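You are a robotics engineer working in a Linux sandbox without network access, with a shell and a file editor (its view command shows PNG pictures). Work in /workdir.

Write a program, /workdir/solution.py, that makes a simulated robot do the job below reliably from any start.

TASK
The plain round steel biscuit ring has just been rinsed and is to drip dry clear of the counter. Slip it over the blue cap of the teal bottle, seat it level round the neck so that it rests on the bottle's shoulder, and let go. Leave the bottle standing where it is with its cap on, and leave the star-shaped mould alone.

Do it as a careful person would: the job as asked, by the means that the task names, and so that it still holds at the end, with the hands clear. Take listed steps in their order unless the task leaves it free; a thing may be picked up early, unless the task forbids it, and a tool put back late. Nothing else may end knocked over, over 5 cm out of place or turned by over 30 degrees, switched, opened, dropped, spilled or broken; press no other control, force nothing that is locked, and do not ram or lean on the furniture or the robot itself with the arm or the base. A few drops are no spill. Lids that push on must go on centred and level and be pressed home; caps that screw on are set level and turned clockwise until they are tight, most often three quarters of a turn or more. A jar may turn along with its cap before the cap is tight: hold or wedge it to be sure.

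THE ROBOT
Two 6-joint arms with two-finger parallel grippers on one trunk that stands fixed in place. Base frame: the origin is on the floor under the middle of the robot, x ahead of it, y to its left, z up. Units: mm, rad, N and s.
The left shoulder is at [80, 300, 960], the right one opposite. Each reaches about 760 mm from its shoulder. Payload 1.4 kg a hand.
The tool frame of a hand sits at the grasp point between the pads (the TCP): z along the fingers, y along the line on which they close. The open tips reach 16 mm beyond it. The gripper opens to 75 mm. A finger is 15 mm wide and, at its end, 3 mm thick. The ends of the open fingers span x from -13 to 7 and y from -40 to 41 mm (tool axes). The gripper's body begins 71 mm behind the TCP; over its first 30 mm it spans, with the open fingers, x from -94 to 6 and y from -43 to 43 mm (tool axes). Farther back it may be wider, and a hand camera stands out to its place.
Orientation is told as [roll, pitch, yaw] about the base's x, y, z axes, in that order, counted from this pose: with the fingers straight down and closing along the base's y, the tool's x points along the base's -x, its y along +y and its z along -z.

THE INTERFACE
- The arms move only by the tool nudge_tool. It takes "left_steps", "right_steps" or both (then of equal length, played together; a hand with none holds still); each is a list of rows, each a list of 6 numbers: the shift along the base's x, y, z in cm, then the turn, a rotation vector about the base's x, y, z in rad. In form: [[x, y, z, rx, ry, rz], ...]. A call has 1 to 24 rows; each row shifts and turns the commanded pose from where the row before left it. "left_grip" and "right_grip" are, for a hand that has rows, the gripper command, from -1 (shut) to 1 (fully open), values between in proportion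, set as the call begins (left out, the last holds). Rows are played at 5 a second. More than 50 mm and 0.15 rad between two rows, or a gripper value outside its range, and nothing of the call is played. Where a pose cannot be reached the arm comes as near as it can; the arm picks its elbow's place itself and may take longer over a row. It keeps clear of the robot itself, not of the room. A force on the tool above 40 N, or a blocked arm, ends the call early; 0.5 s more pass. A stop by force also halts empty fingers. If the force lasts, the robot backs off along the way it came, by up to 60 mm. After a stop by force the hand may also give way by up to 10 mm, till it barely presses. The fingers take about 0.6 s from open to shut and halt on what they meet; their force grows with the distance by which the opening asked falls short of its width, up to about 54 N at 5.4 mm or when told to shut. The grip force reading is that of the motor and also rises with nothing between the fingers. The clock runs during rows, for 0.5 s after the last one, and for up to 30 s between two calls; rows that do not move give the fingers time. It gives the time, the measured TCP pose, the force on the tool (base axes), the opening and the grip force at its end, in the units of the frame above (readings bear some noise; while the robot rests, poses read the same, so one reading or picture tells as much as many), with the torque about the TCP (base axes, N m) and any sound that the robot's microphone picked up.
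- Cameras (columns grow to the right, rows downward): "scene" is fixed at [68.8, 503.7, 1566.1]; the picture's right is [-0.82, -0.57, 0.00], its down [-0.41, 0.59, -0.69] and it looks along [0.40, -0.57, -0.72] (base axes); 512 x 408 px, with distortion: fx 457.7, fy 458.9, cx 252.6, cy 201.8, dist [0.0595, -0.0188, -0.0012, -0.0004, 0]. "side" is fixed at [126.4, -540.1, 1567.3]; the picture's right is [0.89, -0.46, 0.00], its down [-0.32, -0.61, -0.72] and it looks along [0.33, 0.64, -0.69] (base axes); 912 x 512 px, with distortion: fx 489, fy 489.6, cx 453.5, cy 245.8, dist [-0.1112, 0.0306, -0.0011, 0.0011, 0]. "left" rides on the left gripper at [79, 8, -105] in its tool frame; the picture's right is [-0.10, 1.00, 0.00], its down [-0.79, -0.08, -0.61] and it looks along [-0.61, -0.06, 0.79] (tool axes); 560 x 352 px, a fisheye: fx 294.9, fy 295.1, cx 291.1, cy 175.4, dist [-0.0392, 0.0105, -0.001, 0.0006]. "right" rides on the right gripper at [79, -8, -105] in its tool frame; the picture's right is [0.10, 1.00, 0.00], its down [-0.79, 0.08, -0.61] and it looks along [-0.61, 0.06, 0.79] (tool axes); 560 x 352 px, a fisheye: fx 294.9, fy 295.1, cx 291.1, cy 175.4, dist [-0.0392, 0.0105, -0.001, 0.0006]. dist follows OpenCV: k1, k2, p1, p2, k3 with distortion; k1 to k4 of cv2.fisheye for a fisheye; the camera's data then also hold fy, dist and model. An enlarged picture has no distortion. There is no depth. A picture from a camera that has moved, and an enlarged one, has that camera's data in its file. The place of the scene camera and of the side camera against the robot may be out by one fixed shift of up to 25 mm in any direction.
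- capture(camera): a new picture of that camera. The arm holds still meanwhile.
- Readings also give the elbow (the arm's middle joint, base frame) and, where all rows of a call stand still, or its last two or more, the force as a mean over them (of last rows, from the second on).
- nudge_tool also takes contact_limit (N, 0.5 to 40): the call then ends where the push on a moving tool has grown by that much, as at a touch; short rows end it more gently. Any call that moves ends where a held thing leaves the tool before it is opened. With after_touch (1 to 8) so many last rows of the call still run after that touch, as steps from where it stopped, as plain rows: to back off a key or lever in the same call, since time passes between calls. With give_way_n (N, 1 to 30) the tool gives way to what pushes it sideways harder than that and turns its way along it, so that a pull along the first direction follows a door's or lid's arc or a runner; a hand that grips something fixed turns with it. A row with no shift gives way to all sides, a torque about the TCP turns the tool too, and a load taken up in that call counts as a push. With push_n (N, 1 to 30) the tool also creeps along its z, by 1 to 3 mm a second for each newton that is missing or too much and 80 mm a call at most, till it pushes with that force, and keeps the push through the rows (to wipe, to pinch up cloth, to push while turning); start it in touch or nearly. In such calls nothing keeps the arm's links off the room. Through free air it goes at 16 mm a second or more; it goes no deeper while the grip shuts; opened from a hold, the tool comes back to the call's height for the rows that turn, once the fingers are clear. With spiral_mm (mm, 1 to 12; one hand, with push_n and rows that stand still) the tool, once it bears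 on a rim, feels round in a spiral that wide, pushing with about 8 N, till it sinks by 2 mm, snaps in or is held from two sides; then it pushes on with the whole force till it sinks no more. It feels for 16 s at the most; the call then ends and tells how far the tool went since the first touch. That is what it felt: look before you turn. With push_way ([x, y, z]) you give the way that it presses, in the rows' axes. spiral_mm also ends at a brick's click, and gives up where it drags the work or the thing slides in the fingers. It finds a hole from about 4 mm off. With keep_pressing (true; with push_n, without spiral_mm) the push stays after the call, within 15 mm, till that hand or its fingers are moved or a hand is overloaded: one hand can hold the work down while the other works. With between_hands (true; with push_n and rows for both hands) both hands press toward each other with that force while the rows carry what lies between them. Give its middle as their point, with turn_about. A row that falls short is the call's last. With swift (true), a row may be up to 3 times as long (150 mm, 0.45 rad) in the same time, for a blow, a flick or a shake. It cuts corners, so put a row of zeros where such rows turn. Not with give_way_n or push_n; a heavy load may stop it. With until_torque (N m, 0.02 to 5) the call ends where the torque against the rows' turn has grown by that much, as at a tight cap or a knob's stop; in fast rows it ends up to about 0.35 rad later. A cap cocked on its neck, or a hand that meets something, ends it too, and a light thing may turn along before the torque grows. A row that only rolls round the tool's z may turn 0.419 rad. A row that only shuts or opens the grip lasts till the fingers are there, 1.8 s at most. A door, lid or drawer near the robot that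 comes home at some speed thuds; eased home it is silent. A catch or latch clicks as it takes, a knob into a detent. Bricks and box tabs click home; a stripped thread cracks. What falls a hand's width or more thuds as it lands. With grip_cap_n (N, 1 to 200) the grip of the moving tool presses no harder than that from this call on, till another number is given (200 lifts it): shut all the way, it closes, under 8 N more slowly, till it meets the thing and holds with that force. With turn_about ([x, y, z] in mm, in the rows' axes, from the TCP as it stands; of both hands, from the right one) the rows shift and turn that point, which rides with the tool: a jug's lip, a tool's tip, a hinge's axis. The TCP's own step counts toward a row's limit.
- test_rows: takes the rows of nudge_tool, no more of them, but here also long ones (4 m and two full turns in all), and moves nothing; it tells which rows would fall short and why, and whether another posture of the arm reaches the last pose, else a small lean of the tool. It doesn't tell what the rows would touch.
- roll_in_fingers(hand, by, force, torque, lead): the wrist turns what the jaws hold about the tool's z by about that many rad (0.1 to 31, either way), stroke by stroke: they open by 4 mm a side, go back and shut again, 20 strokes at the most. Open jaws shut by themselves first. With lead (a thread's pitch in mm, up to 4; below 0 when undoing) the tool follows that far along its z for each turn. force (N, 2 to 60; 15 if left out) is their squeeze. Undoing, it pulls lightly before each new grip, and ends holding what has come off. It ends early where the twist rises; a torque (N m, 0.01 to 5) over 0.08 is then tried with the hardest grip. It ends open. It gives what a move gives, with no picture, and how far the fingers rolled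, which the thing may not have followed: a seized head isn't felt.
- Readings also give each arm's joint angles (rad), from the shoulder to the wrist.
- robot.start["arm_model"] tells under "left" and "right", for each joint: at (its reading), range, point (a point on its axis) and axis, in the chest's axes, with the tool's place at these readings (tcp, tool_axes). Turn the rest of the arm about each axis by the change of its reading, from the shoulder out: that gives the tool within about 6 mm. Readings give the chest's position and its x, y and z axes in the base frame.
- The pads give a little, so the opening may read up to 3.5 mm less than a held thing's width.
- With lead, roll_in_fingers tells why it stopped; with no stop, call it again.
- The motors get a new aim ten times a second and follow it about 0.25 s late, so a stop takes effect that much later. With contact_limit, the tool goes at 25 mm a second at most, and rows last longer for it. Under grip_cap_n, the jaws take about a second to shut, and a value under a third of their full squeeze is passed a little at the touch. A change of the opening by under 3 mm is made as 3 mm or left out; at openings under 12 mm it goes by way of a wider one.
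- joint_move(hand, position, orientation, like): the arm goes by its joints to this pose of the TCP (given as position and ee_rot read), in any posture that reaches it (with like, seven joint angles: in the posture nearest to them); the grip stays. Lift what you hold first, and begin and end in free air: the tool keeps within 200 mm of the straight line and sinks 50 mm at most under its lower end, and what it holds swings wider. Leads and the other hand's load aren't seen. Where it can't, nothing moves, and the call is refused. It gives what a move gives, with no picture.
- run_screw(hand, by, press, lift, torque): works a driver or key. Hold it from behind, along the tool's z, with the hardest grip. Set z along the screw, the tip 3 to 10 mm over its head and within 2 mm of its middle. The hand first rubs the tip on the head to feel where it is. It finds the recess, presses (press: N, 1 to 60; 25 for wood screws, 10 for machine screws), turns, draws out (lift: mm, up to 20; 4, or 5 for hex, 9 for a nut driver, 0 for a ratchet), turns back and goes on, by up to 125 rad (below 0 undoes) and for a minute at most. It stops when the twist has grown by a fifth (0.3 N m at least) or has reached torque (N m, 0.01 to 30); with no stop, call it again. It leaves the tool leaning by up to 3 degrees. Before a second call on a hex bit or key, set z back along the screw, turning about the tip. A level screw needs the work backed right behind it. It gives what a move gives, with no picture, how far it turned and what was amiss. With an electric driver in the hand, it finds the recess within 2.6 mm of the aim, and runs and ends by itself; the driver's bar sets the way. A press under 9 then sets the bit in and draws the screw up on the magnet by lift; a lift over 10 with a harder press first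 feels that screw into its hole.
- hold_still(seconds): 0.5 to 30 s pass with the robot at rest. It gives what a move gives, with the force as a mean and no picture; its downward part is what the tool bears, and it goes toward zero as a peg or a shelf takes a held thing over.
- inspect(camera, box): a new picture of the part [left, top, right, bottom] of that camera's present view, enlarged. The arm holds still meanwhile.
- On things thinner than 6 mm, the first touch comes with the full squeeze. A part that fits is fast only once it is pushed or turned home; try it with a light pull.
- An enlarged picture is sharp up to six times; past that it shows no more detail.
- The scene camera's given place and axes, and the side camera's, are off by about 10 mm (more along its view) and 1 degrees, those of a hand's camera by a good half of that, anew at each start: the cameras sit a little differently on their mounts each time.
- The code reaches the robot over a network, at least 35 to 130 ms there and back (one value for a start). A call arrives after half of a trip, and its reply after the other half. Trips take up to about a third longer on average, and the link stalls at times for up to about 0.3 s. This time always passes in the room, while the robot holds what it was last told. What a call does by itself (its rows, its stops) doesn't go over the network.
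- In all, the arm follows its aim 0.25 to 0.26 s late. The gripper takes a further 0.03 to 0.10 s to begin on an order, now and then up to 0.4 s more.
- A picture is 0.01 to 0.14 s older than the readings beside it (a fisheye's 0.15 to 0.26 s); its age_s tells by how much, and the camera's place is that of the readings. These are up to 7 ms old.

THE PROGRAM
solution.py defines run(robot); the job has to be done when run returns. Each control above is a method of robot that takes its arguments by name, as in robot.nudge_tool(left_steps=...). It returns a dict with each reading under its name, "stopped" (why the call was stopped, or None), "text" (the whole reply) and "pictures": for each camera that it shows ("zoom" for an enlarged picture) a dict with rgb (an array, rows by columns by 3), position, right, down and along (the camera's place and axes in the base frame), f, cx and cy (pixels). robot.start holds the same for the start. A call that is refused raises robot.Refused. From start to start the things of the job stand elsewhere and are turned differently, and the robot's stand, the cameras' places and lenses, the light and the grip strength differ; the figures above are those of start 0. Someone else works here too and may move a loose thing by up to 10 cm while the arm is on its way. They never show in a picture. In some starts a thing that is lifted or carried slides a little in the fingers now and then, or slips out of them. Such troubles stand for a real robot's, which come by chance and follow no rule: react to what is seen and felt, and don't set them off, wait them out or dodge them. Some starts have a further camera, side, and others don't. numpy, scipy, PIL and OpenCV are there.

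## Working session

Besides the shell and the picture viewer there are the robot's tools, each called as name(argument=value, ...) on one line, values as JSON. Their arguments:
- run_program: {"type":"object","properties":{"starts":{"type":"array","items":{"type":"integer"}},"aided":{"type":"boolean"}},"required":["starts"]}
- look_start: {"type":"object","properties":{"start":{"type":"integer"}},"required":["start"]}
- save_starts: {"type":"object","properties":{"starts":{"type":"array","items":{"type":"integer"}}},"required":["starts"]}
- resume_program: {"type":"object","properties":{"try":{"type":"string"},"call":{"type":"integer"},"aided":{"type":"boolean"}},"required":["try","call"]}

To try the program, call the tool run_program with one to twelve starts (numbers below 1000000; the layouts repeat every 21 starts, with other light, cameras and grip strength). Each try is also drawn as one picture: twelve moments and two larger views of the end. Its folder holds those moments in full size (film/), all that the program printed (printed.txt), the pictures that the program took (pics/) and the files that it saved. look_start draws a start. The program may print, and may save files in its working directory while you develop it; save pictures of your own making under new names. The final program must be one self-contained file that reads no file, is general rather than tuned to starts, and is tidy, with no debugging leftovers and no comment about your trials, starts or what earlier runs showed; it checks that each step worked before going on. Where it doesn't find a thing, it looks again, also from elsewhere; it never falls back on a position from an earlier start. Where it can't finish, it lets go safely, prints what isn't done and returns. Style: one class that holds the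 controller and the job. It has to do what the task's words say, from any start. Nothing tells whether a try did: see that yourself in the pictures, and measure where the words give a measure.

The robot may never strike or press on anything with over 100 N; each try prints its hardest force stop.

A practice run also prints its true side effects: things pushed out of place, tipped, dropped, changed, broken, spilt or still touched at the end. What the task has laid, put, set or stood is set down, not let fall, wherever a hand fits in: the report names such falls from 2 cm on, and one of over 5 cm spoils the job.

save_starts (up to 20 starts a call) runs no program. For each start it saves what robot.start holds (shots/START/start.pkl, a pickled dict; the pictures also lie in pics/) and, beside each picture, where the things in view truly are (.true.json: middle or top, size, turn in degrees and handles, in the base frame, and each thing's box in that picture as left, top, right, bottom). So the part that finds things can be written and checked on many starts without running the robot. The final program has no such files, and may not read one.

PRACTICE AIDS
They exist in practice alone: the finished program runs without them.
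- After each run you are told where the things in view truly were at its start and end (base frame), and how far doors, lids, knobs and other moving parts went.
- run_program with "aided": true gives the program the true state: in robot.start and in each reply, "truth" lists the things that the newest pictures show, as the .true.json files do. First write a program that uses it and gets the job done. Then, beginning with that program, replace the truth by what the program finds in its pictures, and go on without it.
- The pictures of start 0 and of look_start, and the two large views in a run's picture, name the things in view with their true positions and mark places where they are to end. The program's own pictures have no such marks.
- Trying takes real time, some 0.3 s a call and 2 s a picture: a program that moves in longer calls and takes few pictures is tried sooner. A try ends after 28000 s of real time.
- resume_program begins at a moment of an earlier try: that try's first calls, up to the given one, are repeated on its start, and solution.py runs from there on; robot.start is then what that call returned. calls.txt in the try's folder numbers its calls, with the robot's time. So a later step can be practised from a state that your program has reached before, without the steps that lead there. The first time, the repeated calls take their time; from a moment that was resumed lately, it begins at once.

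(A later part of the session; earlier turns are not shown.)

run_program(starts=[21,22,23,24,25,26,27,28,29,30,31,32], aided=true)

```text
start 21: the program ran to its end; ended at 156 s after 100 calls; force stops 0; side effects: round cutter tipped; picture: runs/019_start21/film.png
truly, at the start (base frame, mm): round biscuit mould middle [590.0, -10.0, 909.0], turned -90.0 degrees; hand gel bottle middle [530.0, 120.0, 958.0], turned -90.0 degrees; coin middle [550.0, -250.0, 901.0], turned -90.0 degrees; fried pastel middle [582.0, 292.0, 916.0], turned -85.0 degrees; pastel tray middle [580.0, 400.0, 907.0], turned -90.0 degrees; fried pastel middle [579.0, 400.0, 916.0], turned -87.0 degrees; debit card middle [520.0, -100.0, 900.0], turned -78.0 degrees; lid middle [530.0, 120.0, 1011.0], turned -90.0 degrees; fried pastel middle [580.0, 509.0, 916.0], turned -88.0 degrees; star biscuit mould middle [630.0, -143.0, 909.0], turned -90.0 degrees; terminal confirm key middle [707.0, -248.0, 931.0], slid to -0.0 (shut 0.0, open 4.0); terminal zero key middle [707.0, -220.0, 931.0], slid to -0.0 (shut 0.0, open 4.0); terminal clear key middle [707.0, -192.0, 931.0], slid to -0.0 (shut 0.0, open 4.0); cash drawer middle [646.0, -550.0, 941.0], slid to 0.0 (shut 0.0, open 272.0); terminal nine key middle [732.0, -248.0, 931.0], slid to -0.0 (shut 0.0, open 4.0); terminal eight key middle [732.0, -220.0, 931.0], slid to -0.0 (shut 0.0, open 4.0)
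truly, at the end (base frame, mm): round biscuit mould middle [533.0, 119.0, 992.0], turned -129.0 degrees; hand gel bottle middle [533.0, 119.0, 958.0], turned -90.0 degrees; lid middle [533.0, 119.0, 1011.0], turned -90.0 degrees; coin middle [550.0, -250.0, 901.0], turned -90.0 degrees; fried pastel middle [582.0, 292.0, 916.0], turned -85.0 degrees; fried pastel middle [579.0, 400.0, 916.0], turned -87.0 degrees; pastel tray middle [580.0, 400.0, 907.0], turned -90.0 degrees; debit card middle [520.0, -100.0, 900.0], turned -78.0 degrees; fried pastel middle [580.0, 509.0, 916.0], turned -88.0 degrees; star biscuit mould middle [630.0, -143.0, 909.0], turned -90.0 degrees; terminal confirm key middle [707.0, -248.0, 931.0], slid to -0.0 (shut 0.0, open 4.0); terminal zero key middle [707.0, -220.0, 931.0], slid to -0.0 (shut 0.0, open 4.0); terminal clear key middle [707.0, -192.0, 931.0], slid to -0.0 (shut 0.0, open 4.0); cash drawer middle [646.0, -550.0, 941.0], slid to 0.0 (shut 0.0, open 272.0); terminal nine key middle [732.0, -248.0, 931.0], slid to -0.0 (shut 0.0, open 4.0); terminal eight key middle [732.0, -220.0, 931.0], slid to -0.0 (shut 0.0, open 4.0)
truly, parts that move: terminal confirm key slides from 0 (shut) to 4 (open) mm: -0 at the start, -0 to -0 on the way, -0 at the end; terminal zero key slides from 0 (shut) to 4 (open) mm: -0 at the start, -0 to -0 on the way, -0 at the end; terminal clear key slides from 0 (shut) to 4 (open) mm: -0 at the start, -0 to -0 on the way, -0 at the end; cash drawer slides from 0 (shut) to 272 (open) mm: 0 at the start, 0 to 0 on the way, 0 at the end; terminal nine key slides from 0 (shut) to 4 (open) mm: -0 at the start, -0 to -0 on the way, -0 at the end; terminal eight key slides from 0 (shut) to 4 (open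) mm: -0 at the start, -0 to -0 on the way, -0 at the end; terminal seven key slides from 0 (shut) to 4 (open) mm: -0 at the start, -0 to -0 on the way, -0 at the end; terminal four key slides from 0 (shut) to 4 (open) mm: -0 at the start, -0 to -0 on the way, -0 at the end
mode ('drop', 0.0)
Setback: emulated slip
The ring rests level on the bottle's shoulder.

start 22: the program ran to its end; ended at 128 s after 80 calls; force stops 0; side effects: round cutter tipped; picture: runs/019_start22/film.png
truly, at the start (base frame, mm): round biscuit mould middle [590.0, 40.0, 909.0], turned -90.0 degrees; hand gel bottle middle [530.0, 170.0, 958.0], turned -90.0 degrees; coin middle [550.0, -200.0, 901.0], turned -90.0 degrees; fried pastel middle [582.0, 342.0, 916.0], turned -85.0 degrees; lid middle [530.0, 170.0, 1011.0], turned -90.0 degrees; pastel tray middle [580.0, 450.0, 907.0], turned -90.0 degrees; fried pastel middle [579.0, 450.0, 916.0], turned -87.0 degrees; debit card middle [520.0, -50.0, 900.0], turned -78.0 degrees; fried pastel middle [580.0, 559.0, 916.0], turned -88.0 degrees; star biscuit mould middle [630.0, -93.0, 909.0], turned -90.0 degrees; cash drawer middle [646.0, -500.0, 941.0], slid to 0.0 (shut 0.0, open 272.0); terminal confirm key middle [707.0, -198.0, 931.0], slid to -0.0 (shut 0.0, open 4.0); till zero key middle [630.0, -512.0, 1045.0], slid to -0.0 (shut 0.0, open 4.0); terminal zero key middle [707.0, -170.0, 931.0], slid to -0.0 (shut 0.0, open 4.0); till one key middle [662.0, -480.0, 1045.0], slid to -0.0 (shut 0.0, open 4.0); terminal clear key middle [707.0, -142.0, 931.0], slid to -0.0 (shut 0.0, open 4.0)
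truly, at the end (base frame, mm): round biscuit mould middle [530.0, 169.0, 992.0], turned -122.0 degrees; hand gel bottle middle [531.0, 169.0, 958.0], turned -90.0 degrees; lid middle [531.0, 169.0, 1011.0], turned -90.0 degrees; fried pastel middle [582.0, 342.0, 916.0], turned -85.0 degrees; coin middle [550.0, -200.0, 901.0], turned -90.0 degrees; fried pastel middle [579.0, 450.0, 916.0], turned -87.0 degrees; pastel tray middle [580.0, 450.0, 907.0], turned -90.0 degrees; debit card middle [520.0, -50.0, 900.0], turned -78.0 degrees; fried pastel middle [580.0, 559.0, 916.0], turned -88.0 degrees; star biscuit mould middle [630.0, -93.0, 909.0], turned -90.0 degrees; cash drawer middle [646.0, -500.0, 941.0], slid to 0.0 (shut 0.0, open 272.0); terminal confirm key middle [707.0, -198.0, 931.0], slid to -0.0 (shut 0.0, open 4.0); till zero key middle [630.0, -512.0, 1045.0], slid to -0.0 (shut 0.0, open 4.0); terminal zero key middle [707.0, -170.0, 931.0], slid to -0.0 (shut 0.0, open 4.0); till one key middle [662.0, -480.0, 1045.0], slid to -0.0 (shut 0.0, open 4.0); terminal clear key middle [707.0, -142.0, 931.0], slid to -0.0 (shut 0.0, open 4.0)
truly, parts that move: cash drawer slides from 0 (shut) to 272 (open) mm: 0 at the start, 0 to 0 on the way, 0 at the end; terminal confirm key slides from 0 (shut) to 4 (open) mm: -0 at the start, -0 to -0 on the way, -0 at the end; till zero key slides from 0 (shut) to 4 (open) mm: -0 at the start, -0 to -0 on the way, -0 at the end; terminal zero key slides from 0 (shut) to 4 (open) mm: -0 at the start, -0 to -0 on the way, -0 at the end; till one key slides from 0 (shut) to 4 (open) mm: -0 at the start, -0 to -0 on the way, -0 at the end; terminal clear key slides from 0 (shut) to 4 (open) mm: -0 at the start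, -0 to -0 on the way, -0 at the end; terminal nine key slides from 0 (shut) to 4 (open) mm: -0 at the start, -0 to -0 on the way, -0 at the end; terminal seven key slides from 0 (shut) to 4 (open) mm: -0 at the start, -0 to -0 on the way, -0 at the end
mode ('drop', 0.0)
Setback: emulated slip
The ring rests level on the bottle's shoulder.

start 23: the program ran to its end; ended at 152 s after 98 calls; force stops 0; side effects: round cutter tipped; picture: runs/019_start23/film.png
truly, at the start (base frame, mm): round biscuit mould middle [590.0, -10.0, 909.0], turned -90.0 degrees; hand gel bottle middle [530.0, 120.0, 958.0], turned -90.0 degrees; coin middle [550.0, -250.0, 901.0], turned -90.0 degrees; fried pastel middle [582.0, 292.0, 916.0], turned -85.0 degrees; debit card middle [520.0, -100.0, 900.0], turned -78.0 degrees; pastel tray middle [580.0, 400.0, 907.0], turned -90.0 degrees; fried pastel middle [579.0, 400.0, 916.0], turned -87.0 degrees; lid middle [530.0, 120.0, 1011.0], turned -90.0 degrees; fried pastel middle [580.0, 509.0, 916.0], turned -88.0 degrees; star biscuit mould middle [630.0, -143.0, 909.0], turned -90.0 degrees; terminal confirm key middle [707.0, -248.0, 931.0], slid to -0.0 (shut 0.0, open 4.0); terminal zero key middle [707.0, -220.0, 931.0], slid to -0.0 (shut 0.0, open 4.0); terminal clear key middle [707.0, -192.0, 931.0], slid to -0.0 (shut 0.0, open 4.0); cash drawer middle [646.0, -550.0, 941.0], slid to 0.0 (shut 0.0, open 272.0); terminal nine key middle [732.0, -248.0, 931.0], slid to -0.0 (shut 0.0, open 4.0); terminal eight key middle [732.0, -220.0, 931.0], slid to -0.0 (shut 0.0, open 4.0)
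truly, at the end (base frame, mm): round biscuit mould middle [533.0, 121.0, 992.0], turned -140.0 degrees; hand gel bottle middle [533.0, 121.0, 958.0], turned -89.0 degrees; lid middle [533.0, 121.0, 1011.0], turned -89.0 degrees; fried pastel middle [582.0, 292.0, 916.0], turned -85.0 degrees; coin middle [550.0, -250.0, 901.0], turned -90.0 degrees; fried pastel middle [579.0, 400.0, 916.0], turned -87.0 degrees; pastel tray middle [580.0, 400.0, 907.0], turned -90.0 degrees; debit card middle [520.0, -100.0, 900.0], turned -78.0 degrees; fried pastel middle [580.0, 509.0, 916.0], turned -88.0 degrees; star biscuit mould middle [630.0, -143.0, 909.0], turned -90.0 degrees; terminal confirm key middle [707.0, -248.0, 931.0], slid to -0.0 (shut 0.0, open 4.0); terminal zero key middle [707.0, -220.0, 931.0], slid to -0.0 (shut 0.0, open 4.0); terminal clear key middle [707.0, -192.0, 931.0], slid to -0.0 (shut 0.0, open 4.0); cash drawer middle [646.0, -550.0, 941.0], slid to 0.0 (shut 0.0, open 272.0); terminal nine key middle [732.0, -248.0, 931.0], slid to -0.0 (shut 0.0, open 4.0); terminal eight key middle [732.0, -220.0, 931.0], slid to -0.0 (shut 0.0, open 4.0)
truly, parts that move: terminal confirm key slides from 0 (shut) to 4 (open) mm: -0 at the start, -0 to -0 on the way, -0 at the end; terminal zero key slides from 0 (shut) to 4 (open) mm: -0 at the start, -0 to -0 on the way, -0 at the end; terminal clear key slides from 0 (shut) to 4 (open) mm: -0 at the start, -0 to -0 on the way, -0 at the end; cash drawer slides from 0 (shut) to 272 (open) mm: 0 at the start, 0 to 0 on the way, 0 at the end; terminal nine key slides from 0 (shut) to 4 (open) mm: -0 at the start, -0 to -0 on the way, -0 at the end; terminal eight key slides from 0 (shut) to 4 (open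) mm: -0 at the start, -0 to -0 on the way, -0 at the end; terminal seven key slides from 0 (shut) to 4 (open) mm: -0 at the start, -0 to -0 on the way, -0 at the end; terminal four key slides from 0 (shut) to 4 (open) mm: -0 at the start, -0 to -0 on the way, -0 at the end
mode ('drop', 0.0, 40)
Setback: emulated slip
The ring rests level on the bottle's shoulder.

start 24: the program ran to its end; ended at 294 s after 254 calls; force stops 0; side effects: round cutter was dropped, not set down; picture: runs/019_start24/film.png
truly, at the start (base frame, mm): round biscuit mould middle [640.0, -110.0, 909.0], turned -90.0 degrees; hand gel bottle middle [580.0, 20.0, 958.0], turned -90.0 degrees; debit card middle [570.0, -200.0, 900.0], turned -78.0 degrees; coin middle [600.0, -350.0, 901.0], turned -90.0 degrees; pastel tray middle [630.0, 300.0, 907.0], turned -90.0 degrees; fried pastel middle [629.0, 300.0, 916.0], turned -87.0 degrees; fried pastel middle [630.0, 409.0, 916.0], turned -88.0 degrees; fried pastel middle [632.0, 192.0, 916.0], turned -85.0 degrees; star biscuit mould middle [680.0, -243.0, 909.0], turned -90.0 degrees; lid middle [580.0, 20.0, 1011.0], turned -90.0 degrees; terminal clear key middle [757.0, -292.0, 931.0], slid to -0.0 (shut 0.0, open 4.0); terminal zero key middle [757.0, -320.0, 931.0], slid to -0.0 (shut 0.0, open 4.0); terminal confirm key middle [757.0, -348.0, 931.0], slid to -0.0 (shut 0.0, open 4.0); warm display switch middle [579.0, 630.0, 945.0], turned to 0.0 degrees (shut 0.0, open 60.0); terminal seven key middle [782.0, -292.0, 931.0], slid to -0.0 (shut 0.0, open 4.0); terminal eight key middle [782.0, -320.0, 931.0], slid to -0.0 (shut 0.0, open 4.0)
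truly, at the end (base frame, mm): round biscuit mould middle [697.0, -94.0, 909.0], turned -101.0 degrees; hand gel bottle middle [580.0, 20.0, 958.0], turned -90.0 degrees; debit card middle [570.0, -200.0, 900.0], turned -78.0 degrees; coin middle [600.0, -350.0, 901.0], turned -90.0 degrees; fried pastel middle [629.0, 300.0, 916.0], turned -87.0 degrees; pastel tray middle [630.0, 300.0, 907.0], turned -90.0 degrees; fried pastel middle [630.0, 409.0, 916.0], turned -88.0 degrees; fried pastel middle [632.0, 192.0, 916.0], turned -85.0 degrees; star biscuit mould middle [680.0, -243.0, 909.0], turned -90.0 degrees; lid middle [580.0, 20.0, 1011.0], turned -90.0 degrees; terminal clear key middle [757.0, -292.0, 931.0], slid to -0.0 (shut 0.0, open 4.0); terminal zero key middle [757.0, -320.0, 931.0], slid to -0.0 (shut 0.0, open 4.0); terminal confirm key middle [757.0, -348.0, 931.0], slid to -0.0 (shut 0.0, open 4.0); terminal seven key middle [782.0, -292.0, 931.0], slid to -0.0 (shut 0.0, open 4.0); terminal eight key middle [782.0, -320.0, 931.0], slid to -0.0 (shut 0.0, open 4.0); terminal nine key middle [782.0, -348.0, 931.0], slid to -0.0 (shut 0.0, open 4.0)
truly, parts that move: terminal clear key slides from 0 (shut) to 4 (open) mm: -0 at the start, -0 to -0 on the way, -0 at the end; terminal zero key slides from 0 (shut) to 4 (open) mm: -0 at the start, -0 to -0 on the way, -0 at the end; terminal confirm key slides from 0 (shut) to 4 (open) mm: -0 at the start, -0 to -0 on the way, -0 at the end; warm display switch turns from 0 (shut) to 60 (open) degrees: 0 at the start, 0 to 0 on the way, 0 at the end; terminal seven key slides from 0 (shut) to 4 (open) mm: -0 at the start, -0 to -0 on the way, -0 at the end; terminal eight key slides from 0 (shut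) to 4 (open) mm: -0 at the start, -0 to -0 on the way, -0 at the end; terminal four key slides from 0 (shut) to 4 (open) mm: -0 at the start, -0 to -0 on the way, -0 at the end; terminal nine key slides from 0 (shut) to 4 (open) mm: -0 at the start, -0 to -0 on the way, -0 at the end
mode ('drop', 0.0)
Setback: emulated slip
Setback: the ring and the bottle were not both found within one hand's reach
Setback: the ring and the bottle were not both found within one hand's reach
Setback: the ring and the bottle were not both found within one hand's reach
Setback: the ring and the bottle were not both found within one hand's reach
Setback: the ring and the bottle were not both found within one hand's reach
Not done: the ring isn't seated level.

start 25: the program ran to its end; ended at 101 s after 66 calls; force stops 0; side effects: none; picture: runs/019_start25/film.png
truly, at the start (base frame, mm): round biscuit mould middle [590.0, -10.0, 909.0], turned -90.0 degrees; hand gel bottle middle [530.0, 120.0, 958.0], turned -90.0 degrees; coin middle [550.0, -250.0, 901.0], turned -90.0 degrees; fried pastel middle [582.0, 292.0, 916.0], turned -85.0 degrees; pastel tray middle [580.0, 400.0, 907.0], turned -90.0 degrees; fried pastel middle [579.0, 400.0, 916.0], turned -87.0 degrees; debit card middle [520.0, -100.0, 900.0], turned -78.0 degrees; lid middle [530.0, 120.0, 1011.0], turned -90.0 degrees; fried pastel middle [580.0, 509.0, 916.0], turned -88.0 degrees; star biscuit mould middle [630.0, -143.0, 909.0], turned -90.0 degrees; terminal confirm key middle [707.0, -248.0, 931.0], slid to -0.0 (shut 0.0, open 4.0); terminal zero key middle [707.0, -220.0, 931.0], slid to -0.0 (shut 0.0, open 4.0); terminal clear key middle [707.0, -192.0, 931.0],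 slid to -0.0 (shut 0.0, open 4.0); cash drawer middle [646.0, -550.0, 941.0], slid to 0.0 (shut 0.0, open 272.0); terminal nine key middle [732.0, -248.0, 931.0], slid to -0.0 (shut 0.0, open 4.0); terminal eight key middle [732.0, -220.0, 931.0], slid to -0.0 (shut 0.0, open 4.0)
truly, at the end (base frame, mm): round biscuit mould middle [532.0, 120.0, 992.0], turned -98.0 degrees; hand gel bottle middle [531.0, 120.0, 958.0], turned -90.0 degrees; lid middle [531.0, 120.0, 1011.0], turned -90.0 degrees; coin middle [550.0, -250.0, 901.0], turned -90.0 degrees; fried pastel middle [582.0, 292.0, 916.0], turned -85.0 degrees; fried pastel middle [579.0, 400.0, 916.0], turned -87.0 degrees; pastel tray middle [580.0, 400.0, 907.0], turned -90.0 degrees; debit card middle [520.0, -100.0, 900.0], turned -78.0 degrees; fried pastel middle [580.0, 509.0, 916.0], turned -88.0 degrees; star biscuit mould middle [630.0, -143.0, 909.0], turned -90.0 degrees; terminal confirm key middle [707.0, -248.0, 931.0], slid to -0.0 (shut 0.0, open 4.0); terminal zero key middle [707.0, -220.0, 931.0], slid to -0.0 (shut 0.0, open 4.0); terminal clear key middle [707.0, -192.0, 931.0], slid to -0.0 (shut 0.0, open 4.0); cash drawer middle [646.0, -550.0, 941.0], slid to 0.0 (shut 0.0, open 272.0); terminal nine key middle [732.0, -248.0, 931.0], slid to -0.0 (shut 0.0, open 4.0); terminal eight key middle [732.0, -220.0, 931.0], slid to -0.0 (shut 0.0, open 4.0)
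truly, parts that move: terminal confirm key slides from 0 (shut) to 4 (open) mm: -0 at the start, -0 to -0 on the way, -0 at the end; terminal zero key slides from 0 (shut) to 4 (open) mm: -0 at the start, -0 to -0 on the way, -0 at the end; terminal clear key slides from 0 (shut) to 4 (open) mm: -0 at the start, -0 to -0 on the way, -0 at the end; cash drawer slides from 0 (shut) to 272 (open) mm: 0 at the start, 0 to 0 on the way, 0 at the end; terminal nine key slides from 0 (shut) to 4 (open) mm: -0 at the start, -0 to -0 on the way, -0 at the end; terminal eight key slides from 0 (shut) to 4 (open) mm: -0 at the start, -0 to -0 on the way, -0 at the end; terminal seven key slides from 0 (shut) to 4 (open) mm: -0 at the start, -0 to -0 on the way, -0 at the end; terminal four key slides from 0 (shut) to 4 (open) mm: -0 at the start, -0 to -0 on the way, -0 at the end
mode ('drop', 0.0, 80)
Setback: emulated slip
The ring rests level on the bottle's shoulder.

start 26: the program ran to its end; ended at 98 s after 67 calls; force stops 0; side effects: round cutter tipped; picture: runs/019_start26/film.png
truly, at the start (base frame, mm): round biscuit mould middle [640.0, 140.0, 909.0], turned -90.0 degrees; hand gel bottle middle [580.0, 270.0, 958.0], turned -90.0 degrees; lid middle [580.0, 270.0, 1011.0], turned -90.0 degrees; fried pastel middle [632.0, 442.0, 916.0], turned -85.0 degrees; coin middle [600.0, -100.0, 901.0], turned -90.0 degrees; debit card middle [570.0, 50.0, 900.0], turned -78.0 degrees; cash drawer middle [696.0, -400.0, 941.0], slid to 0.0 (shut 0.0, open 272.0); pastel tray middle [630.0, 550.0, 907.0], turned -90.0 degrees; fried pastel middle [629.0, 550.0, 916.0], turned -87.0 degrees; till zero key middle [680.0, -412.0, 1045.0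], slid to -0.0 (shut 0.0, open 4.0); till drawer key middle [605.0, -550.0, 1020.0], turned to 0.0 degrees (shut 0.0, open 90.0); till one key middle [712.0, -380.0, 1045.0], slid to -0.0 (shut 0.0, open 4.0); till two key middle [712.0, -412.0, 1045.0], slid to -0.0 (shut 0.0, open 4.0); till three key middle [712.0, -444.0, 1045.0], slid to -0.0 (shut 0.0, open 4.0); till four key middle [744.0, -380.0, 1045.0], slid to -0.0 (shut 0.0, open 4.0); till five key middle [744.0, -412.0, 1045.0], slid to -0.0 (shut 0.0, open 4.0)
truly, at the end (base frame, mm): round biscuit mould middle [581.0, 270.0, 992.0], turned -100.0 degrees; hand gel bottle middle [580.0, 270.0, 958.0], turned -90.0 degrees; lid middle [580.0, 270.0, 1011.0], turned -90.0 degrees; coin middle [600.0, -100.0, 901.0], turned -90.0 degrees; fried pastel middle [632.0, 442.0, 916.0], turned -85.0 degrees; cash drawer middle [696.0, -400.0, 941.0], slid to 0.0 (shut 0.0, open 272.0); till zero key middle [680.0, -412.0, 1045.0], slid to -0.0 (shut 0.0, open 4.0); till drawer key middle [605.0, -550.0, 1020.0], turned to 0.0 degrees (shut 0.0, open 90.0); till one key middle [712.0, -380.0, 1045.0], slid to -0.0 (shut 0.0, open 4.0); debit card middle [570.0, 50.0, 900.0], turned -78.0 degrees; till two key middle [712.0, -412.0, 1045.0], slid to -0.0 (shut 0.0, open 4.0); fried pastel middle [629.0, 550.0, 916.0], turned -87.0 degrees; till three key middle [712.0, -444.0, 1045.0], slid to -0.0 (shut 0.0, open 4.0); pastel tray middle [630.0, 550.0, 907.0], turned -90.0 degrees; till four key middle [744.0, -380.0, 1045.0], slid to -0.0 (shut 0.0, open 4.0); till five key middle [744.0, -412.0, 1045.0], slid to -0.0 (shut 0.0, open 4.0)
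truly, parts that move: cash drawer slides from 0 (shut) to 272 (open) mm: 0 at the start, 0 to 0 on the way, 0 at the end; till zero key slides from 0 (shut) to 4 (open) mm: -0 at the start, -0 to -0 on the way, -0 at the end; till drawer key turns from 0 (shut) to 90 (open) degrees: 0 at the start, 0 to 0 on the way, 0 at the end; till one key slides from 0 (shut) to 4 (open) mm: -0 at the start, -0 to -0 on the way, -0 at the end; till two key slides from 0 (shut) to 4 (open) mm: -0 at the start, -0 to -0 on the way, -0 at the end; till three key slides from 0 (shut) to 4 (open) mm: -0 at the start, -0 to -0 on the way, -0 at the end; till four key slides from 0 (shut) to 4 (open) mm: -0 at the start, -0 to -0 on the way, -0 at the end; till five key slides from 0 (shut) to 4 (open) mm: -0 at the start, -0 to -0 on the way, -0 at the end
mode ('drop', 0.0)
Setback: emulated slip
The ring rests level on the bottle's shoulder.

start 27: the program ran to its end; ended at 97 s after 65 calls; force stops 0; side effects: round cutter tipped; picture: runs/019_start27/film.png
truly, at the start (base frame, mm): round biscuit mould middle [590.0, -10.0, 909.0], turned -90.0 degrees; hand gel bottle middle [530.0, 120.0, 958.0], turned -90.0 degrees; coin middle [550.0, -250.0, 901.0], turned -90.0 degrees; fried pastel middle [582.0, 292.0, 916.0], turned -85.0 degrees; pastel tray middle [580.0, 400.0, 907.0], turned -90.0 degrees; debit card middle [520.0, -100.0, 900.0], turned -78.0 degrees; fried pastel middle [579.0, 400.0, 916.0], turned -87.0 degrees; lid middle [530.0, 120.0, 1011.0], turned -90.0 degrees; fried pastel middle [580.0, 509.0, 916.0], turned -88.0 degrees; star biscuit mould middle [630.0, -143.0, 909.0], turned -90.0 degrees; terminal confirm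 key middle [707.0, -248.0, 931.0], slid to -0.0 (shut 0.0, open 4.0); terminal zero key middle [707.0, -220.0, 931.0], slid to -0.0 (shut 0.0, open 4.0); terminal clear key middle [707.0, -192.0, 931.0], slid to -0.0 (shut 0.0, open 4.0); cash drawer middle [646.0, -550.0, 941.0], slid to 0.0 (shut 0.0, open 272.0); terminal nine key middle [732.0, -248.0, 931.0], slid to -0.0 (shut 0.0, open 4.0); terminal eight key middle [732.0, -220.0, 931.0], slid to -0.0 (shut 0.0, open 4.0)
truly, at the end (base frame, mm): round biscuit mould middle [532.0, 119.0, 992.0], turned -120.0 degrees; hand gel bottle middle [532.0, 119.0, 958.0], turned -90.0 degrees; lid middle [532.0, 119.0, 1011.0], turned -90.0 degrees; fried pastel middle [582.0, 292.0, 916.0], turned -85.0 degrees; coin middle [550.0, -250.0, 901.0], turned -90.0 degrees; fried pastel middle [579.0, 400.0, 916.0], turned -87.0 degrees; pastel tray middle [580.0, 400.0, 907.0], turned -90.0 degrees; debit card middle [520.0, -100.0, 900.0], turned -78.0 degrees; fried pastel middle [580.0, 509.0, 916.0], turned -88.0 degrees; star biscuit mould middle [630.0, -143.0, 909.0], turned -90.0 degrees; till one key middle [662.0, -530.0, 1045.0], slid to -0.0 (shut 0.0, open 4.0); till zero key middle [630.0, -562.0, 1045.0], slid to -0.0 (shut 0.0, open 4.0); terminal confirm key middle [707.0, -248.0, 931.0], slid to -0.0 (shut 0.0, open 4.0); terminal zero key middle [707.0, -220.0, 931.0], slid to -0.0 (shut 0.0, open 4.0); terminal clear key middle [707.0, -192.0, 931.0], slid to -0.0 (shut 0.0, open 4.0); till four key middle [694.0, -530.0, 1045.0], slid to -0.0 (shut 0.0, open 4.0)
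truly, parts that move: terminal confirm key slides from 0 (shut) to 4 (open) mm: -0 at the start, -0 to -0 on the way, -0 at the end; terminal zero key slides from 0 (shut) to 4 (open) mm: -0 at the start, -0 to -0 on the way, -0 at the end; terminal clear key slides from 0 (shut) to 4 (open) mm: -0 at the start, -0 to -0 on the way, -0 at the end; cash drawer slides from 0 (shut) to 272 (open) mm: 0 at the start, 0 to 0 on the way, 0 at the end; terminal nine key slides from 0 (shut) to 4 (open) mm: -0 at the start, -0 to -0 on the way, -0 at the end; terminal eight key slides from 0 (shut) to 4 (open) mm: -0 at the start, -0 to -0 on the way, -0 at the end; terminal seven key slides from 0 (shut) to 4 (open) mm: -0 at the start, -0 to -0 on the way, -0 at the end; terminal four key slides from 0 (shut) to 4 (open) mm: -0 at the start, -0 to -0 on the way, -0 at the end
mode ('drop', 0.2)
Setback: emulated slip
The ring rests level on the bottle's shoulder.

start 28: the program ran to its end; ended at 129 s after 84 calls; force stops 0; side effects: none; picture: runs/019_start28/film.png
truly, at the start (base frame, mm): round biscuit mould middle [640.0, 140.0, 909.0], turned -90.0 degrees; hand gel bottle middle [580.0, 270.0, 958.0], turned -90.0 degrees; lid middle [580.0, 270.0, 1011.0], turned -90.0 degrees; fried pastel middle [632.0, 442.0, 916.0], turned -85.0 degrees; coin middle [600.0, -100.0, 901.0], turned -90.0 degrees; debit card middle [570.0, 50.0, 900.0], turned -78.0 degrees; cash drawer middle [696.0, -400.0, 941.0], slid to 0.0 (shut 0.0, open 272.0); pastel tray middle [630.0, 550.0, 907.0], turned -90.0 degrees; fried pastel middle [629.0, 550.0, 916.0], turned -87.0 degrees; till zero key middle [680.0, -412.0, 1045.0], slid to -0.0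 (shut 0.0, open 4.0); till drawer key middle [605.0, -550.0, 1020.0], turned to 0.0 degrees (shut 0.0, open 90.0); till total key middle [700.0, -510.0, 1045.0], slid to -0.0 (shut 0.0, open 4.0); star biscuit mould middle [680.0, 7.0, 909.0], turned -90.0 degrees; terminal confirm key middle [757.0, -98.0, 931.0], slid to -0.0 (shut 0.0, open 4.0); fried pastel middle [630.0, 659.0, 916.0], turned -88.0 degrees; terminal zero key middle [757.0, -70.0, 931.0], slid to -0.0 (shut 0.0, open 4.0)
truly, at the end (base frame, mm): round biscuit mould middle [584.0, 270.0, 992.0], turned -75.0 degrees; hand gel bottle middle [583.0, 270.0, 958.0], turned -90.0 degrees; lid middle [583.0, 270.0, 1011.0], turned -90.0 degrees; coin middle [600.0, -100.0, 901.0], turned -90.0 degrees; fried pastel middle [632.0, 442.0, 916.0], turned -85.0 degrees; cash drawer middle [696.0, -400.0, 941.0], slid to 0.0 (shut 0.0, open 272.0); till zero key middle [680.0, -412.0, 1045.0], slid to -0.0 (shut 0.0, open 4.0); till drawer key middle [605.0, -550.0, 1020.0], turned to 0.0 degrees (shut 0.0, open 90.0); debit card middle [570.0, 50.0, 900.0], turned -78.0 degrees; till one key middle [712.0, -380.0, 1045.0], slid to -0.0 (shut 0.0, open 4.0); till two key middle [712.0, -412.0, 1045.0], slid to -0.0 (shut 0.0, open 4.0); fried pastel middle [629.0, 550.0, 916.0], turned -87.0 degrees; till three key middle [712.0, -444.0, 1045.0], slid to -0.0 (shut 0.0, open 4.0); pastel tray middle [630.0, 550.0, 907.0], turned -90.0 degrees; till four key middle [744.0, -380.0, 1045.0], slid to -0.0 (shut 0.0, open 4.0); till total key middle [700.0, -510.0, 1045.0], slid to -0.0 (shut 0.0, open 4.0)
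truly, parts that move: cash drawer slides from 0 (shut) to 272 (open) mm: 0 at the start, 0 to 0 on the way, 0 at the end; till zero key slides from 0 (shut) to 4 (open) mm: -0 at the start, -0 to -0 on the way, -0 at the end; till drawer key turns from 0 (shut) to 90 (open) degrees: 0 at the start, 0 to 0 on the way, 0 at the end; till total key slides from 0 (shut) to 4 (open) mm: -0 at the start, -0 to -0 on the way, -0 at the end; terminal confirm key slides from 0 (shut) to 4 (open) mm: -0 at the start, -0 to -0 on the way, -0 at the end; terminal zero key slides from 0 (shut) to 4 (open) mm: -0 at the start, -0 to -0 on the way, -0 at the end; terminal nine key slides from 0 (shut) to 4 (open) mm: -0 at the start, -0 to -0 on the way, -0 at the end; till one key slides from 0 (shut) to 4 (open) mm: -0 at the start, -0 to -0 on the way, -0 at the end
mode ('drop', 0.0, 100)
Setback: emulated slip
The ring rests level on the bottle's shoulder.

start 29: the program ran to its end; ended at 114 s after 76 calls; force stops 0; side effects: none; picture: runs/019_start29/film.png
truly, at the start (base frame, mm): round biscuit mould middle [640.0, -110.0, 909.0], turned -90.0 degrees; hand gel bottle middle [580.0, 20.0, 958.0], turned -90.0 degrees; debit card middle [570.0, -200.0, 900.0], turned -78.0 degrees; coin middle [600.0, -350.0, 901.0], turned -90.0 degrees; pastel tray middle [630.0, 300.0, 907.0], turned -90.0 degrees; fried pastel middle [629.0, 300.0, 916.0], turned -87.0 degrees; fried pastel middle [630.0, 409.0, 916.0], turned -88.0 degrees; fried pastel middle [632.0, 192.0, 916.0], turned -85.0 degrees; star biscuit mould middle [680.0, -243.0, 909.0], turned -90.0 degrees; lid middle [580.0, 20.0, 1011.0], turned -90.0 degrees; terminal clear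 key middle [757.0, -292.0, 931.0], slid to -0.0 (shut 0.0, open 4.0); terminal zero key middle [757.0, -320.0, 931.0], slid to -0.0 (shut 0.0, open 4.0); terminal confirm key middle [757.0, -348.0, 931.0], slid to -0.0 (shut 0.0, open 4.0); warm display switch middle [579.0, 630.0, 945.0], turned to 0.0 degrees (shut 0.0, open 60.0); terminal seven key middle [782.0, -292.0, 931.0], slid to -0.0 (shut 0.0, open 4.0); terminal eight key middle [782.0, -320.0, 931.0], slid to -0.0 (shut 0.0, open 4.0)
truly, at the end (base frame, mm): round biscuit mould middle [580.0, 20.0, 992.0], turned -87.0 degrees; hand gel bottle middle [581.0, 20.0, 958.0], turned -90.0 degrees; pastel tray middle [630.0, 300.0, 907.0], turned -90.0 degrees; fried pastel middle [629.0, 300.0, 916.0], turned -87.0 degrees; fried pastel middle [630.0, 409.0, 916.0], turned -88.0 degrees; fried pastel middle [632.0, 192.0, 916.0], turned -85.0 degrees; coin middle [600.0, -350.0, 901.0], turned -90.0 degrees; debit card middle [570.0, -200.0, 900.0], turned -78.0 degrees; star biscuit mould middle [680.0, -243.0, 909.0], turned -90.0 degrees; lid middle [581.0, 20.0, 1011.0], turned -90.0 degrees; terminal clear key middle [757.0, -292.0, 931.0], slid to -0.0 (shut 0.0, open 4.0); terminal zero key middle [757.0, -320.0, 931.0], slid to -0.0 (shut 0.0, open 4.0); terminal confirm key middle [757.0, -348.0, 931.0], slid to -0.0 (shut 0.0, open 4.0); warm display switch middle [579.0, 630.0, 945.0], turned to 0.0 degrees (shut 0.0, open 60.0); terminal seven key middle [782.0, -292.0, 931.0], slid to -0.0 (shut 0.0, open 4.0); terminal eight key middle [782.0, -320.0, 931.0], slid to -0.0 (shut 0.0, open 4.0)
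truly, parts that move: terminal clear key slides from 0 (shut) to 4 (open) mm: -0 at the start, -0 to -0 on the way, -0 at the end; terminal zero key slides from 0 (shut) to 4 (open) mm: -0 at the start, -0 to -0 on the way, -0 at the end; terminal confirm key slides from 0 (shut) to 4 (open) mm: -0 at the start, -0 to -0 on the way, -0 at the end; warm display switch turns from 0 (shut) to 60 (open) degrees: 0 at the start, 0 to 0 on the way, 0 at the end; terminal seven key slides from 0 (shut) to 4 (open) mm: -0 at the start, -0 to -0 on the way, -0 at the end; terminal eight key slides from 0 (shut) to 4 (open) mm: -0 at the start, -0 to -0 on the way, -0 at the end; terminal four key slides from 0 (shut) to 4 (open) mm: -0 at the start, -0 to -0 on the way, -0 at the end
mode ('drop', 0.3)
Setback: emulated slip
The ring rests level on the bottle's shoulder.

start 30: the program ran to its end; ended at 117 s after 75 calls; force stops 0; side effects: none; picture: runs/019_start30/film.png
truly, at the start (base frame, mm): round biscuit mould middle [590.0, -10.0, 909.0], turned -90.0 degrees; hand gel bottle middle [530.0, 120.0, 958.0], turned -90.0 degrees; coin middle [550.0, -250.0, 901.0], turned -90.0 degrees; fried pastel middle [582.0, 292.0, 916.0], turned -85.0 degrees; pastel tray middle [580.0, 400.0, 907.0], turned -90.0 degrees; fried pastel middle [579.0, 400.0, 916.0], turned -87.0 degrees; debit card middle [520.0, -100.0, 900.0], turned -78.0 degrees; lid middle [530.0, 120.0, 1011.0], turned -90.0 degrees; fried pastel middle [580.0, 509.0, 916.0], turned -88.0 degrees; star biscuit mould middle [630.0, -143.0, 909.0], turned -90.0 degrees; terminal confirm key middle [707.0, -248.0, 931.0], slid to -0.0 (shut 0.0, open 4.0); terminal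 zero key middle [707.0, -220.0, 931.0], slid to -0.0 (shut 0.0, open 4.0); terminal clear key middle [707.0, -192.0, 931.0], slid to -0.0 (shut 0.0, open 4.0); cash drawer middle [646.0, -550.0, 941.0], slid to 0.0 (shut 0.0, open 272.0); terminal nine key middle [732.0, -248.0, 931.0], slid to -0.0 (shut 0.0, open 4.0); terminal eight key middle [732.0, -220.0, 931.0], slid to -0.0 (shut 0.0, open 4.0)
truly, at the end (base frame, mm): round biscuit mould middle [534.0, 118.0, 992.0], turned -96.0 degrees; hand gel bottle middle [533.0, 118.0, 958.0], turned -89.0 degrees; lid middle [533.0, 118.0, 1011.0], turned -89.0 degrees; fried pastel middle [582.0, 292.0, 916.0], turned -85.0 degrees; coin middle [550.0, -250.0, 901.0], turned -90.0 degrees; fried pastel middle [579.0, 400.0, 916.0], turned -87.0 degrees; pastel tray middle [580.0, 400.0, 907.0], turned -90.0 degrees; debit card middle [520.0, -100.0, 900.0], turned -78.0 degrees; fried pastel middle [580.0, 509.0, 916.0], turned -88.0 degrees; star biscuit mould middle [630.0, -143.0, 909.0], turned -90.0 degrees; terminal confirm key middle [707.0, -248.0, 931.0], slid to -0.0 (shut 0.0, open 4.0); terminal zero key middle [707.0, -220.0, 931.0], slid to -0.0 (shut 0.0, open 4.0); terminal clear key middle [707.0, -192.0, 931.0], slid to -0.0 (shut 0.0, open 4.0); cash drawer middle [646.0, -550.0, 941.0], slid to 0.0 (shut 0.0, open 272.0); terminal nine key middle [732.0, -248.0, 931.0], slid to -0.0 (shut 0.0, open 4.0); terminal eight key middle [732.0, -220.0, 931.0], slid to -0.0 (shut 0.0, open 4.0)
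truly, parts that move: terminal confirm key slides from 0 (shut) to 4 (open) mm: -0 at the start, -0 to -0 on the way, -0 at the end; terminal zero key slides from 0 (shut) to 4 (open) mm: -0 at the start, -0 to -0 on the way, -0 at the end; terminal clear key slides from 0 (shut) to 4 (open) mm: -0 at the start, -0 to -0 on the way, -0 at the end; cash drawer slides from 0 (shut) to 272 (open) mm: 0 at the start, 0 to 0 on the way, 0 at the end; terminal nine key slides from 0 (shut) to 4 (open) mm: -0 at the start, -0 to -0 on the way, -0 at the end; terminal eight key slides from 0 (shut) to 4 (open) mm: -0 at the start, -0 to -0 on the way, -0 at the end; terminal seven key slides from 0 (shut) to 4 (open) mm: -0 at the start, -0 to -0 on the way, -0 at the end; terminal four key slides from 0 (shut) to 4 (open) mm: -0 at the start, -0 to -0 on the way, -0 at the end
mode ('overcap',)
Setback: emulated slip
The ring rests level on the bottle's shoulder.

start 31: the program ran to its end; ended at 165 s after 107 calls; force stops 0; side effects: none; picture: runs/019_start31/film.png
truly, at the start (base frame, mm): round biscuit mould middle [590.0, -10.0, 909.0], turned -90.0 degrees; hand gel bottle middle [530.0, 120.0, 958.0], turned -90.0 degrees; coin middle [550.0, -250.0, 901.0], turned -90.0 degrees; fried pastel middle [582.0, 292.0, 916.0], turned -85.0 degrees; pastel tray middle [580.0, 400.0, 907.0], turned -90.0 degrees; fried pastel middle [579.0, 400.0, 916.0], turned -87.0 degrees; debit card middle [520.0, -100.0, 900.0], turned -78.0 degrees; lid middle [530.0, 120.0, 1011.0], turned -90.0 degrees; fried pastel middle [580.0, 509.0, 916.0], turned -88.0 degrees; star biscuit mould middle [630.0, -143.0, 909.0], turned -90.0 degrees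; terminal confirm key middle [707.0, -248.0, 931.0], slid to -0.0 (shut 0.0, open 4.0); terminal zero key middle [707.0, -220.0, 931.0], slid to -0.0 (shut 0.0, open 4.0); terminal clear key middle [707.0, -192.0, 931.0], slid to -0.0 (shut 0.0, open 4.0); cash drawer middle [646.0, -550.0, 941.0], slid to 0.0 (shut 0.0, open 272.0); terminal nine key middle [732.0, -248.0, 931.0], slid to -0.0 (shut 0.0, open 4.0); terminal eight key middle [732.0, -220.0, 931.0], slid to -0.0 (shut 0.0, open 4.0)
truly, at the end (base frame, mm): round biscuit mould middle [533.0, 120.0, 992.0], turned -87.0 degrees; hand gel bottle middle [533.0, 120.0, 958.0], turned -91.0 degrees; lid middle [533.0, 120.0, 1011.0], turned -91.0 degrees; coin middle [550.0, -250.0, 901.0], turned -90.0 degrees; fried pastel middle [582.0, 292.0, 916.0], turned -85.0 degrees; fried pastel middle [579.0, 400.0, 916.0], turned -87.0 degrees; pastel tray middle [580.0, 400.0, 907.0], turned -90.0 degrees; debit card middle [520.0, -100.0, 900.0], turned -78.0 degrees; fried pastel middle [580.0, 509.0, 916.0], turned -88.0 degrees; star biscuit mould middle [630.0, -143.0, 909.0], turned -90.0 degrees; till one key middle [662.0, -530.0, 1045.0], slid to -0.0 (shut 0.0, open 4.0); till zero key middle [630.0, -562.0, 1045.0], slid to -0.0 (shut 0.0, open 4.0); terminal confirm key middle [707.0, -248.0, 931.0], slid to -0.0 (shut 0.0, open 4.0); terminal zero key middle [707.0, -220.0, 931.0], slid to -0.0 (shut 0.0, open 4.0); terminal clear key middle [707.0, -192.0, 931.0], slid to -0.0 (shut 0.0, open 4.0); till four key middle [694.0, -530.0, 1045.0], slid to -0.0 (shut 0.0, open 4.0)
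truly, parts that move: terminal confirm key slides from 0 (shut) to 4 (open) mm: -0 at the start, -0 to -0 on the way, -0 at the end; terminal zero key slides from 0 (shut) to 4 (open) mm: -0 at the start, -0 to -0 on the way, -0 at the end; terminal clear key slides from 0 (shut) to 4 (open) mm: -0 at the start, -0 to -0 on the way, -0 at the end; cash drawer slides from 0 (shut) to 272 (open) mm: 0 at the start, 0 to 0 on the way, 0 at the end; terminal nine key slides from 0 (shut) to 4 (open) mm: -0 at the start, -0 to -0 on the way, -0 at the end; terminal eight key slides from 0 (shut) to 4 (open) mm: -0 at the start, -0 to -0 on the way, -0 at the end; till zero key slides from 0 (shut) to 4 (open) mm: -0 at the start, -0 to -0 on the way, -0 at the end; till one key slides from 0 (shut) to 4 (open) mm: -0 at the start, -0 to -0 on the way, -0 at the end
mode ('drop', 1.0)
Setback: emulated slip
The ring rests level on the bottle's shoulder.

start 32: the program ran to its end; ended at 171 s after 114 calls; force stops 0; side effects: round cutter tipped; picture: runs/019_start32/film.png
truly, at the start (base frame, mm): round biscuit mould middle [640.0, 140.0, 909.0], turned -90.0 degrees; hand gel bottle middle [580.0, 270.0, 958.0], turned -90.0 degrees; lid middle [580.0, 270.0, 1011.0], turned -90.0 degrees; fried pastel middle [632.0, 442.0, 916.0], turned -85.0 degrees; coin middle [600.0, -100.0, 901.0], turned -90.0 degrees; debit card middle [570.0, 50.0, 900.0], turned -78.0 degrees; cash drawer middle [696.0, -400.0, 941.0], slid to 0.0 (shut 0.0, open 272.0); pastel tray middle [630.0, 550.0, 907.0], turned -90.0 degrees; fried pastel middle [629.0, 550.0, 916.0], turned -87.0 degrees; till zero key middle [680.0, -412.0, 1045.0], slid to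 -0.0 (shut 0.0, open 4.0); till drawer key middle [605.0, -550.0, 1020.0], turned to 0.0 degrees (shut 0.0, open 90.0); till one key middle [712.0, -380.0, 1045.0], slid to -0.0 (shut 0.0, open 4.0); till two key middle [712.0, -412.0, 1045.0], slid to -0.0 (shut 0.0, open 4.0); till three key middle [712.0, -444.0, 1045.0], slid to -0.0 (shut 0.0, open 4.0); till four key middle [744.0, -380.0, 1045.0], slid to -0.0 (shut 0.0, open 4.0); till five key middle [744.0, -412.0, 1045.0], slid to -0.0 (shut 0.0, open 4.0)
truly, at the end (base frame, mm): round biscuit mould middle [582.0, 271.0, 992.0], turned -122.0 degrees; hand gel bottle middle [582.0, 271.0, 958.0], turned -90.0 degrees; lid middle [582.0, 271.0, 1011.0], turned -90.0 degrees; coin middle [600.0, -100.0, 901.0], turned -90.0 degrees; fried pastel middle [632.0, 442.0, 916.0], turned -85.0 degrees; cash drawer middle [696.0, -400.0, 941.0], slid to 0.0 (shut 0.0, open 272.0); till zero key middle [680.0, -412.0, 1045.0], slid to -0.0 (shut 0.0, open 4.0); till drawer key middle [605.0, -550.0, 1020.0], turned to 0.0 degrees (shut 0.0, open 90.0); debit card middle [570.0, 50.0, 900.0], turned -78.0 degrees; till one key middle [712.0, -380.0, 1045.0], slid to -0.0 (shut 0.0, open 4.0); till two key middle [712.0, -412.0, 1045.0], slid to -0.0 (shut 0.0, open 4.0); fried pastel middle [629.0, 550.0, 916.0], turned -87.0 degrees; till three key middle [712.0, -444.0, 1045.0], slid to -0.0 (shut 0.0, open 4.0); pastel tray middle [630.0, 550.0, 907.0], turned -90.0 degrees; till four key middle [744.0, -380.0, 1045.0], slid to -0.0 (shut 0.0, open 4.0); till five key middle [744.0, -412.0, 1045.0], slid to -0.0 (shut 0.0, open 4.0)
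truly, parts that move: cash drawer slides from 0 (shut) to 272 (open) mm: 0 at the start, 0 to 0 on the way, 0 at the end; till zero key slides from 0 (shut) to 4 (open) mm: -0 at the start, -0 to -0 on the way, -0 at the end; till drawer key turns from 0 (shut) to 90 (open) degrees: 0 at the start, 0 to 0 on the way, 0 at the end; till one key slides from 0 (shut) to 4 (open) mm: -0 at the start, -0 to -0 on the way, -0 at the end; till two key slides from 0 (shut) to 4 (open) mm: -0 at the start, -0 to -0 on the way, -0 at the end; till three key slides from 0 (shut) to 4 (open) mm: -0 at the start, -0 to -0 on the way, -0 at the end; till four key slides from 0 (shut) to 4 (open) mm: -0 at the start, -0 to -0 on the way, -0 at the end; till five key slides from 0 (shut) to 4 (open) mm: -0 at the start, -0 to -0 on the way, -0 at the end
mode ('drop', 0.0, 60)
Setback: emulated slip
The ring rests level on the bottle's shoulder.
```

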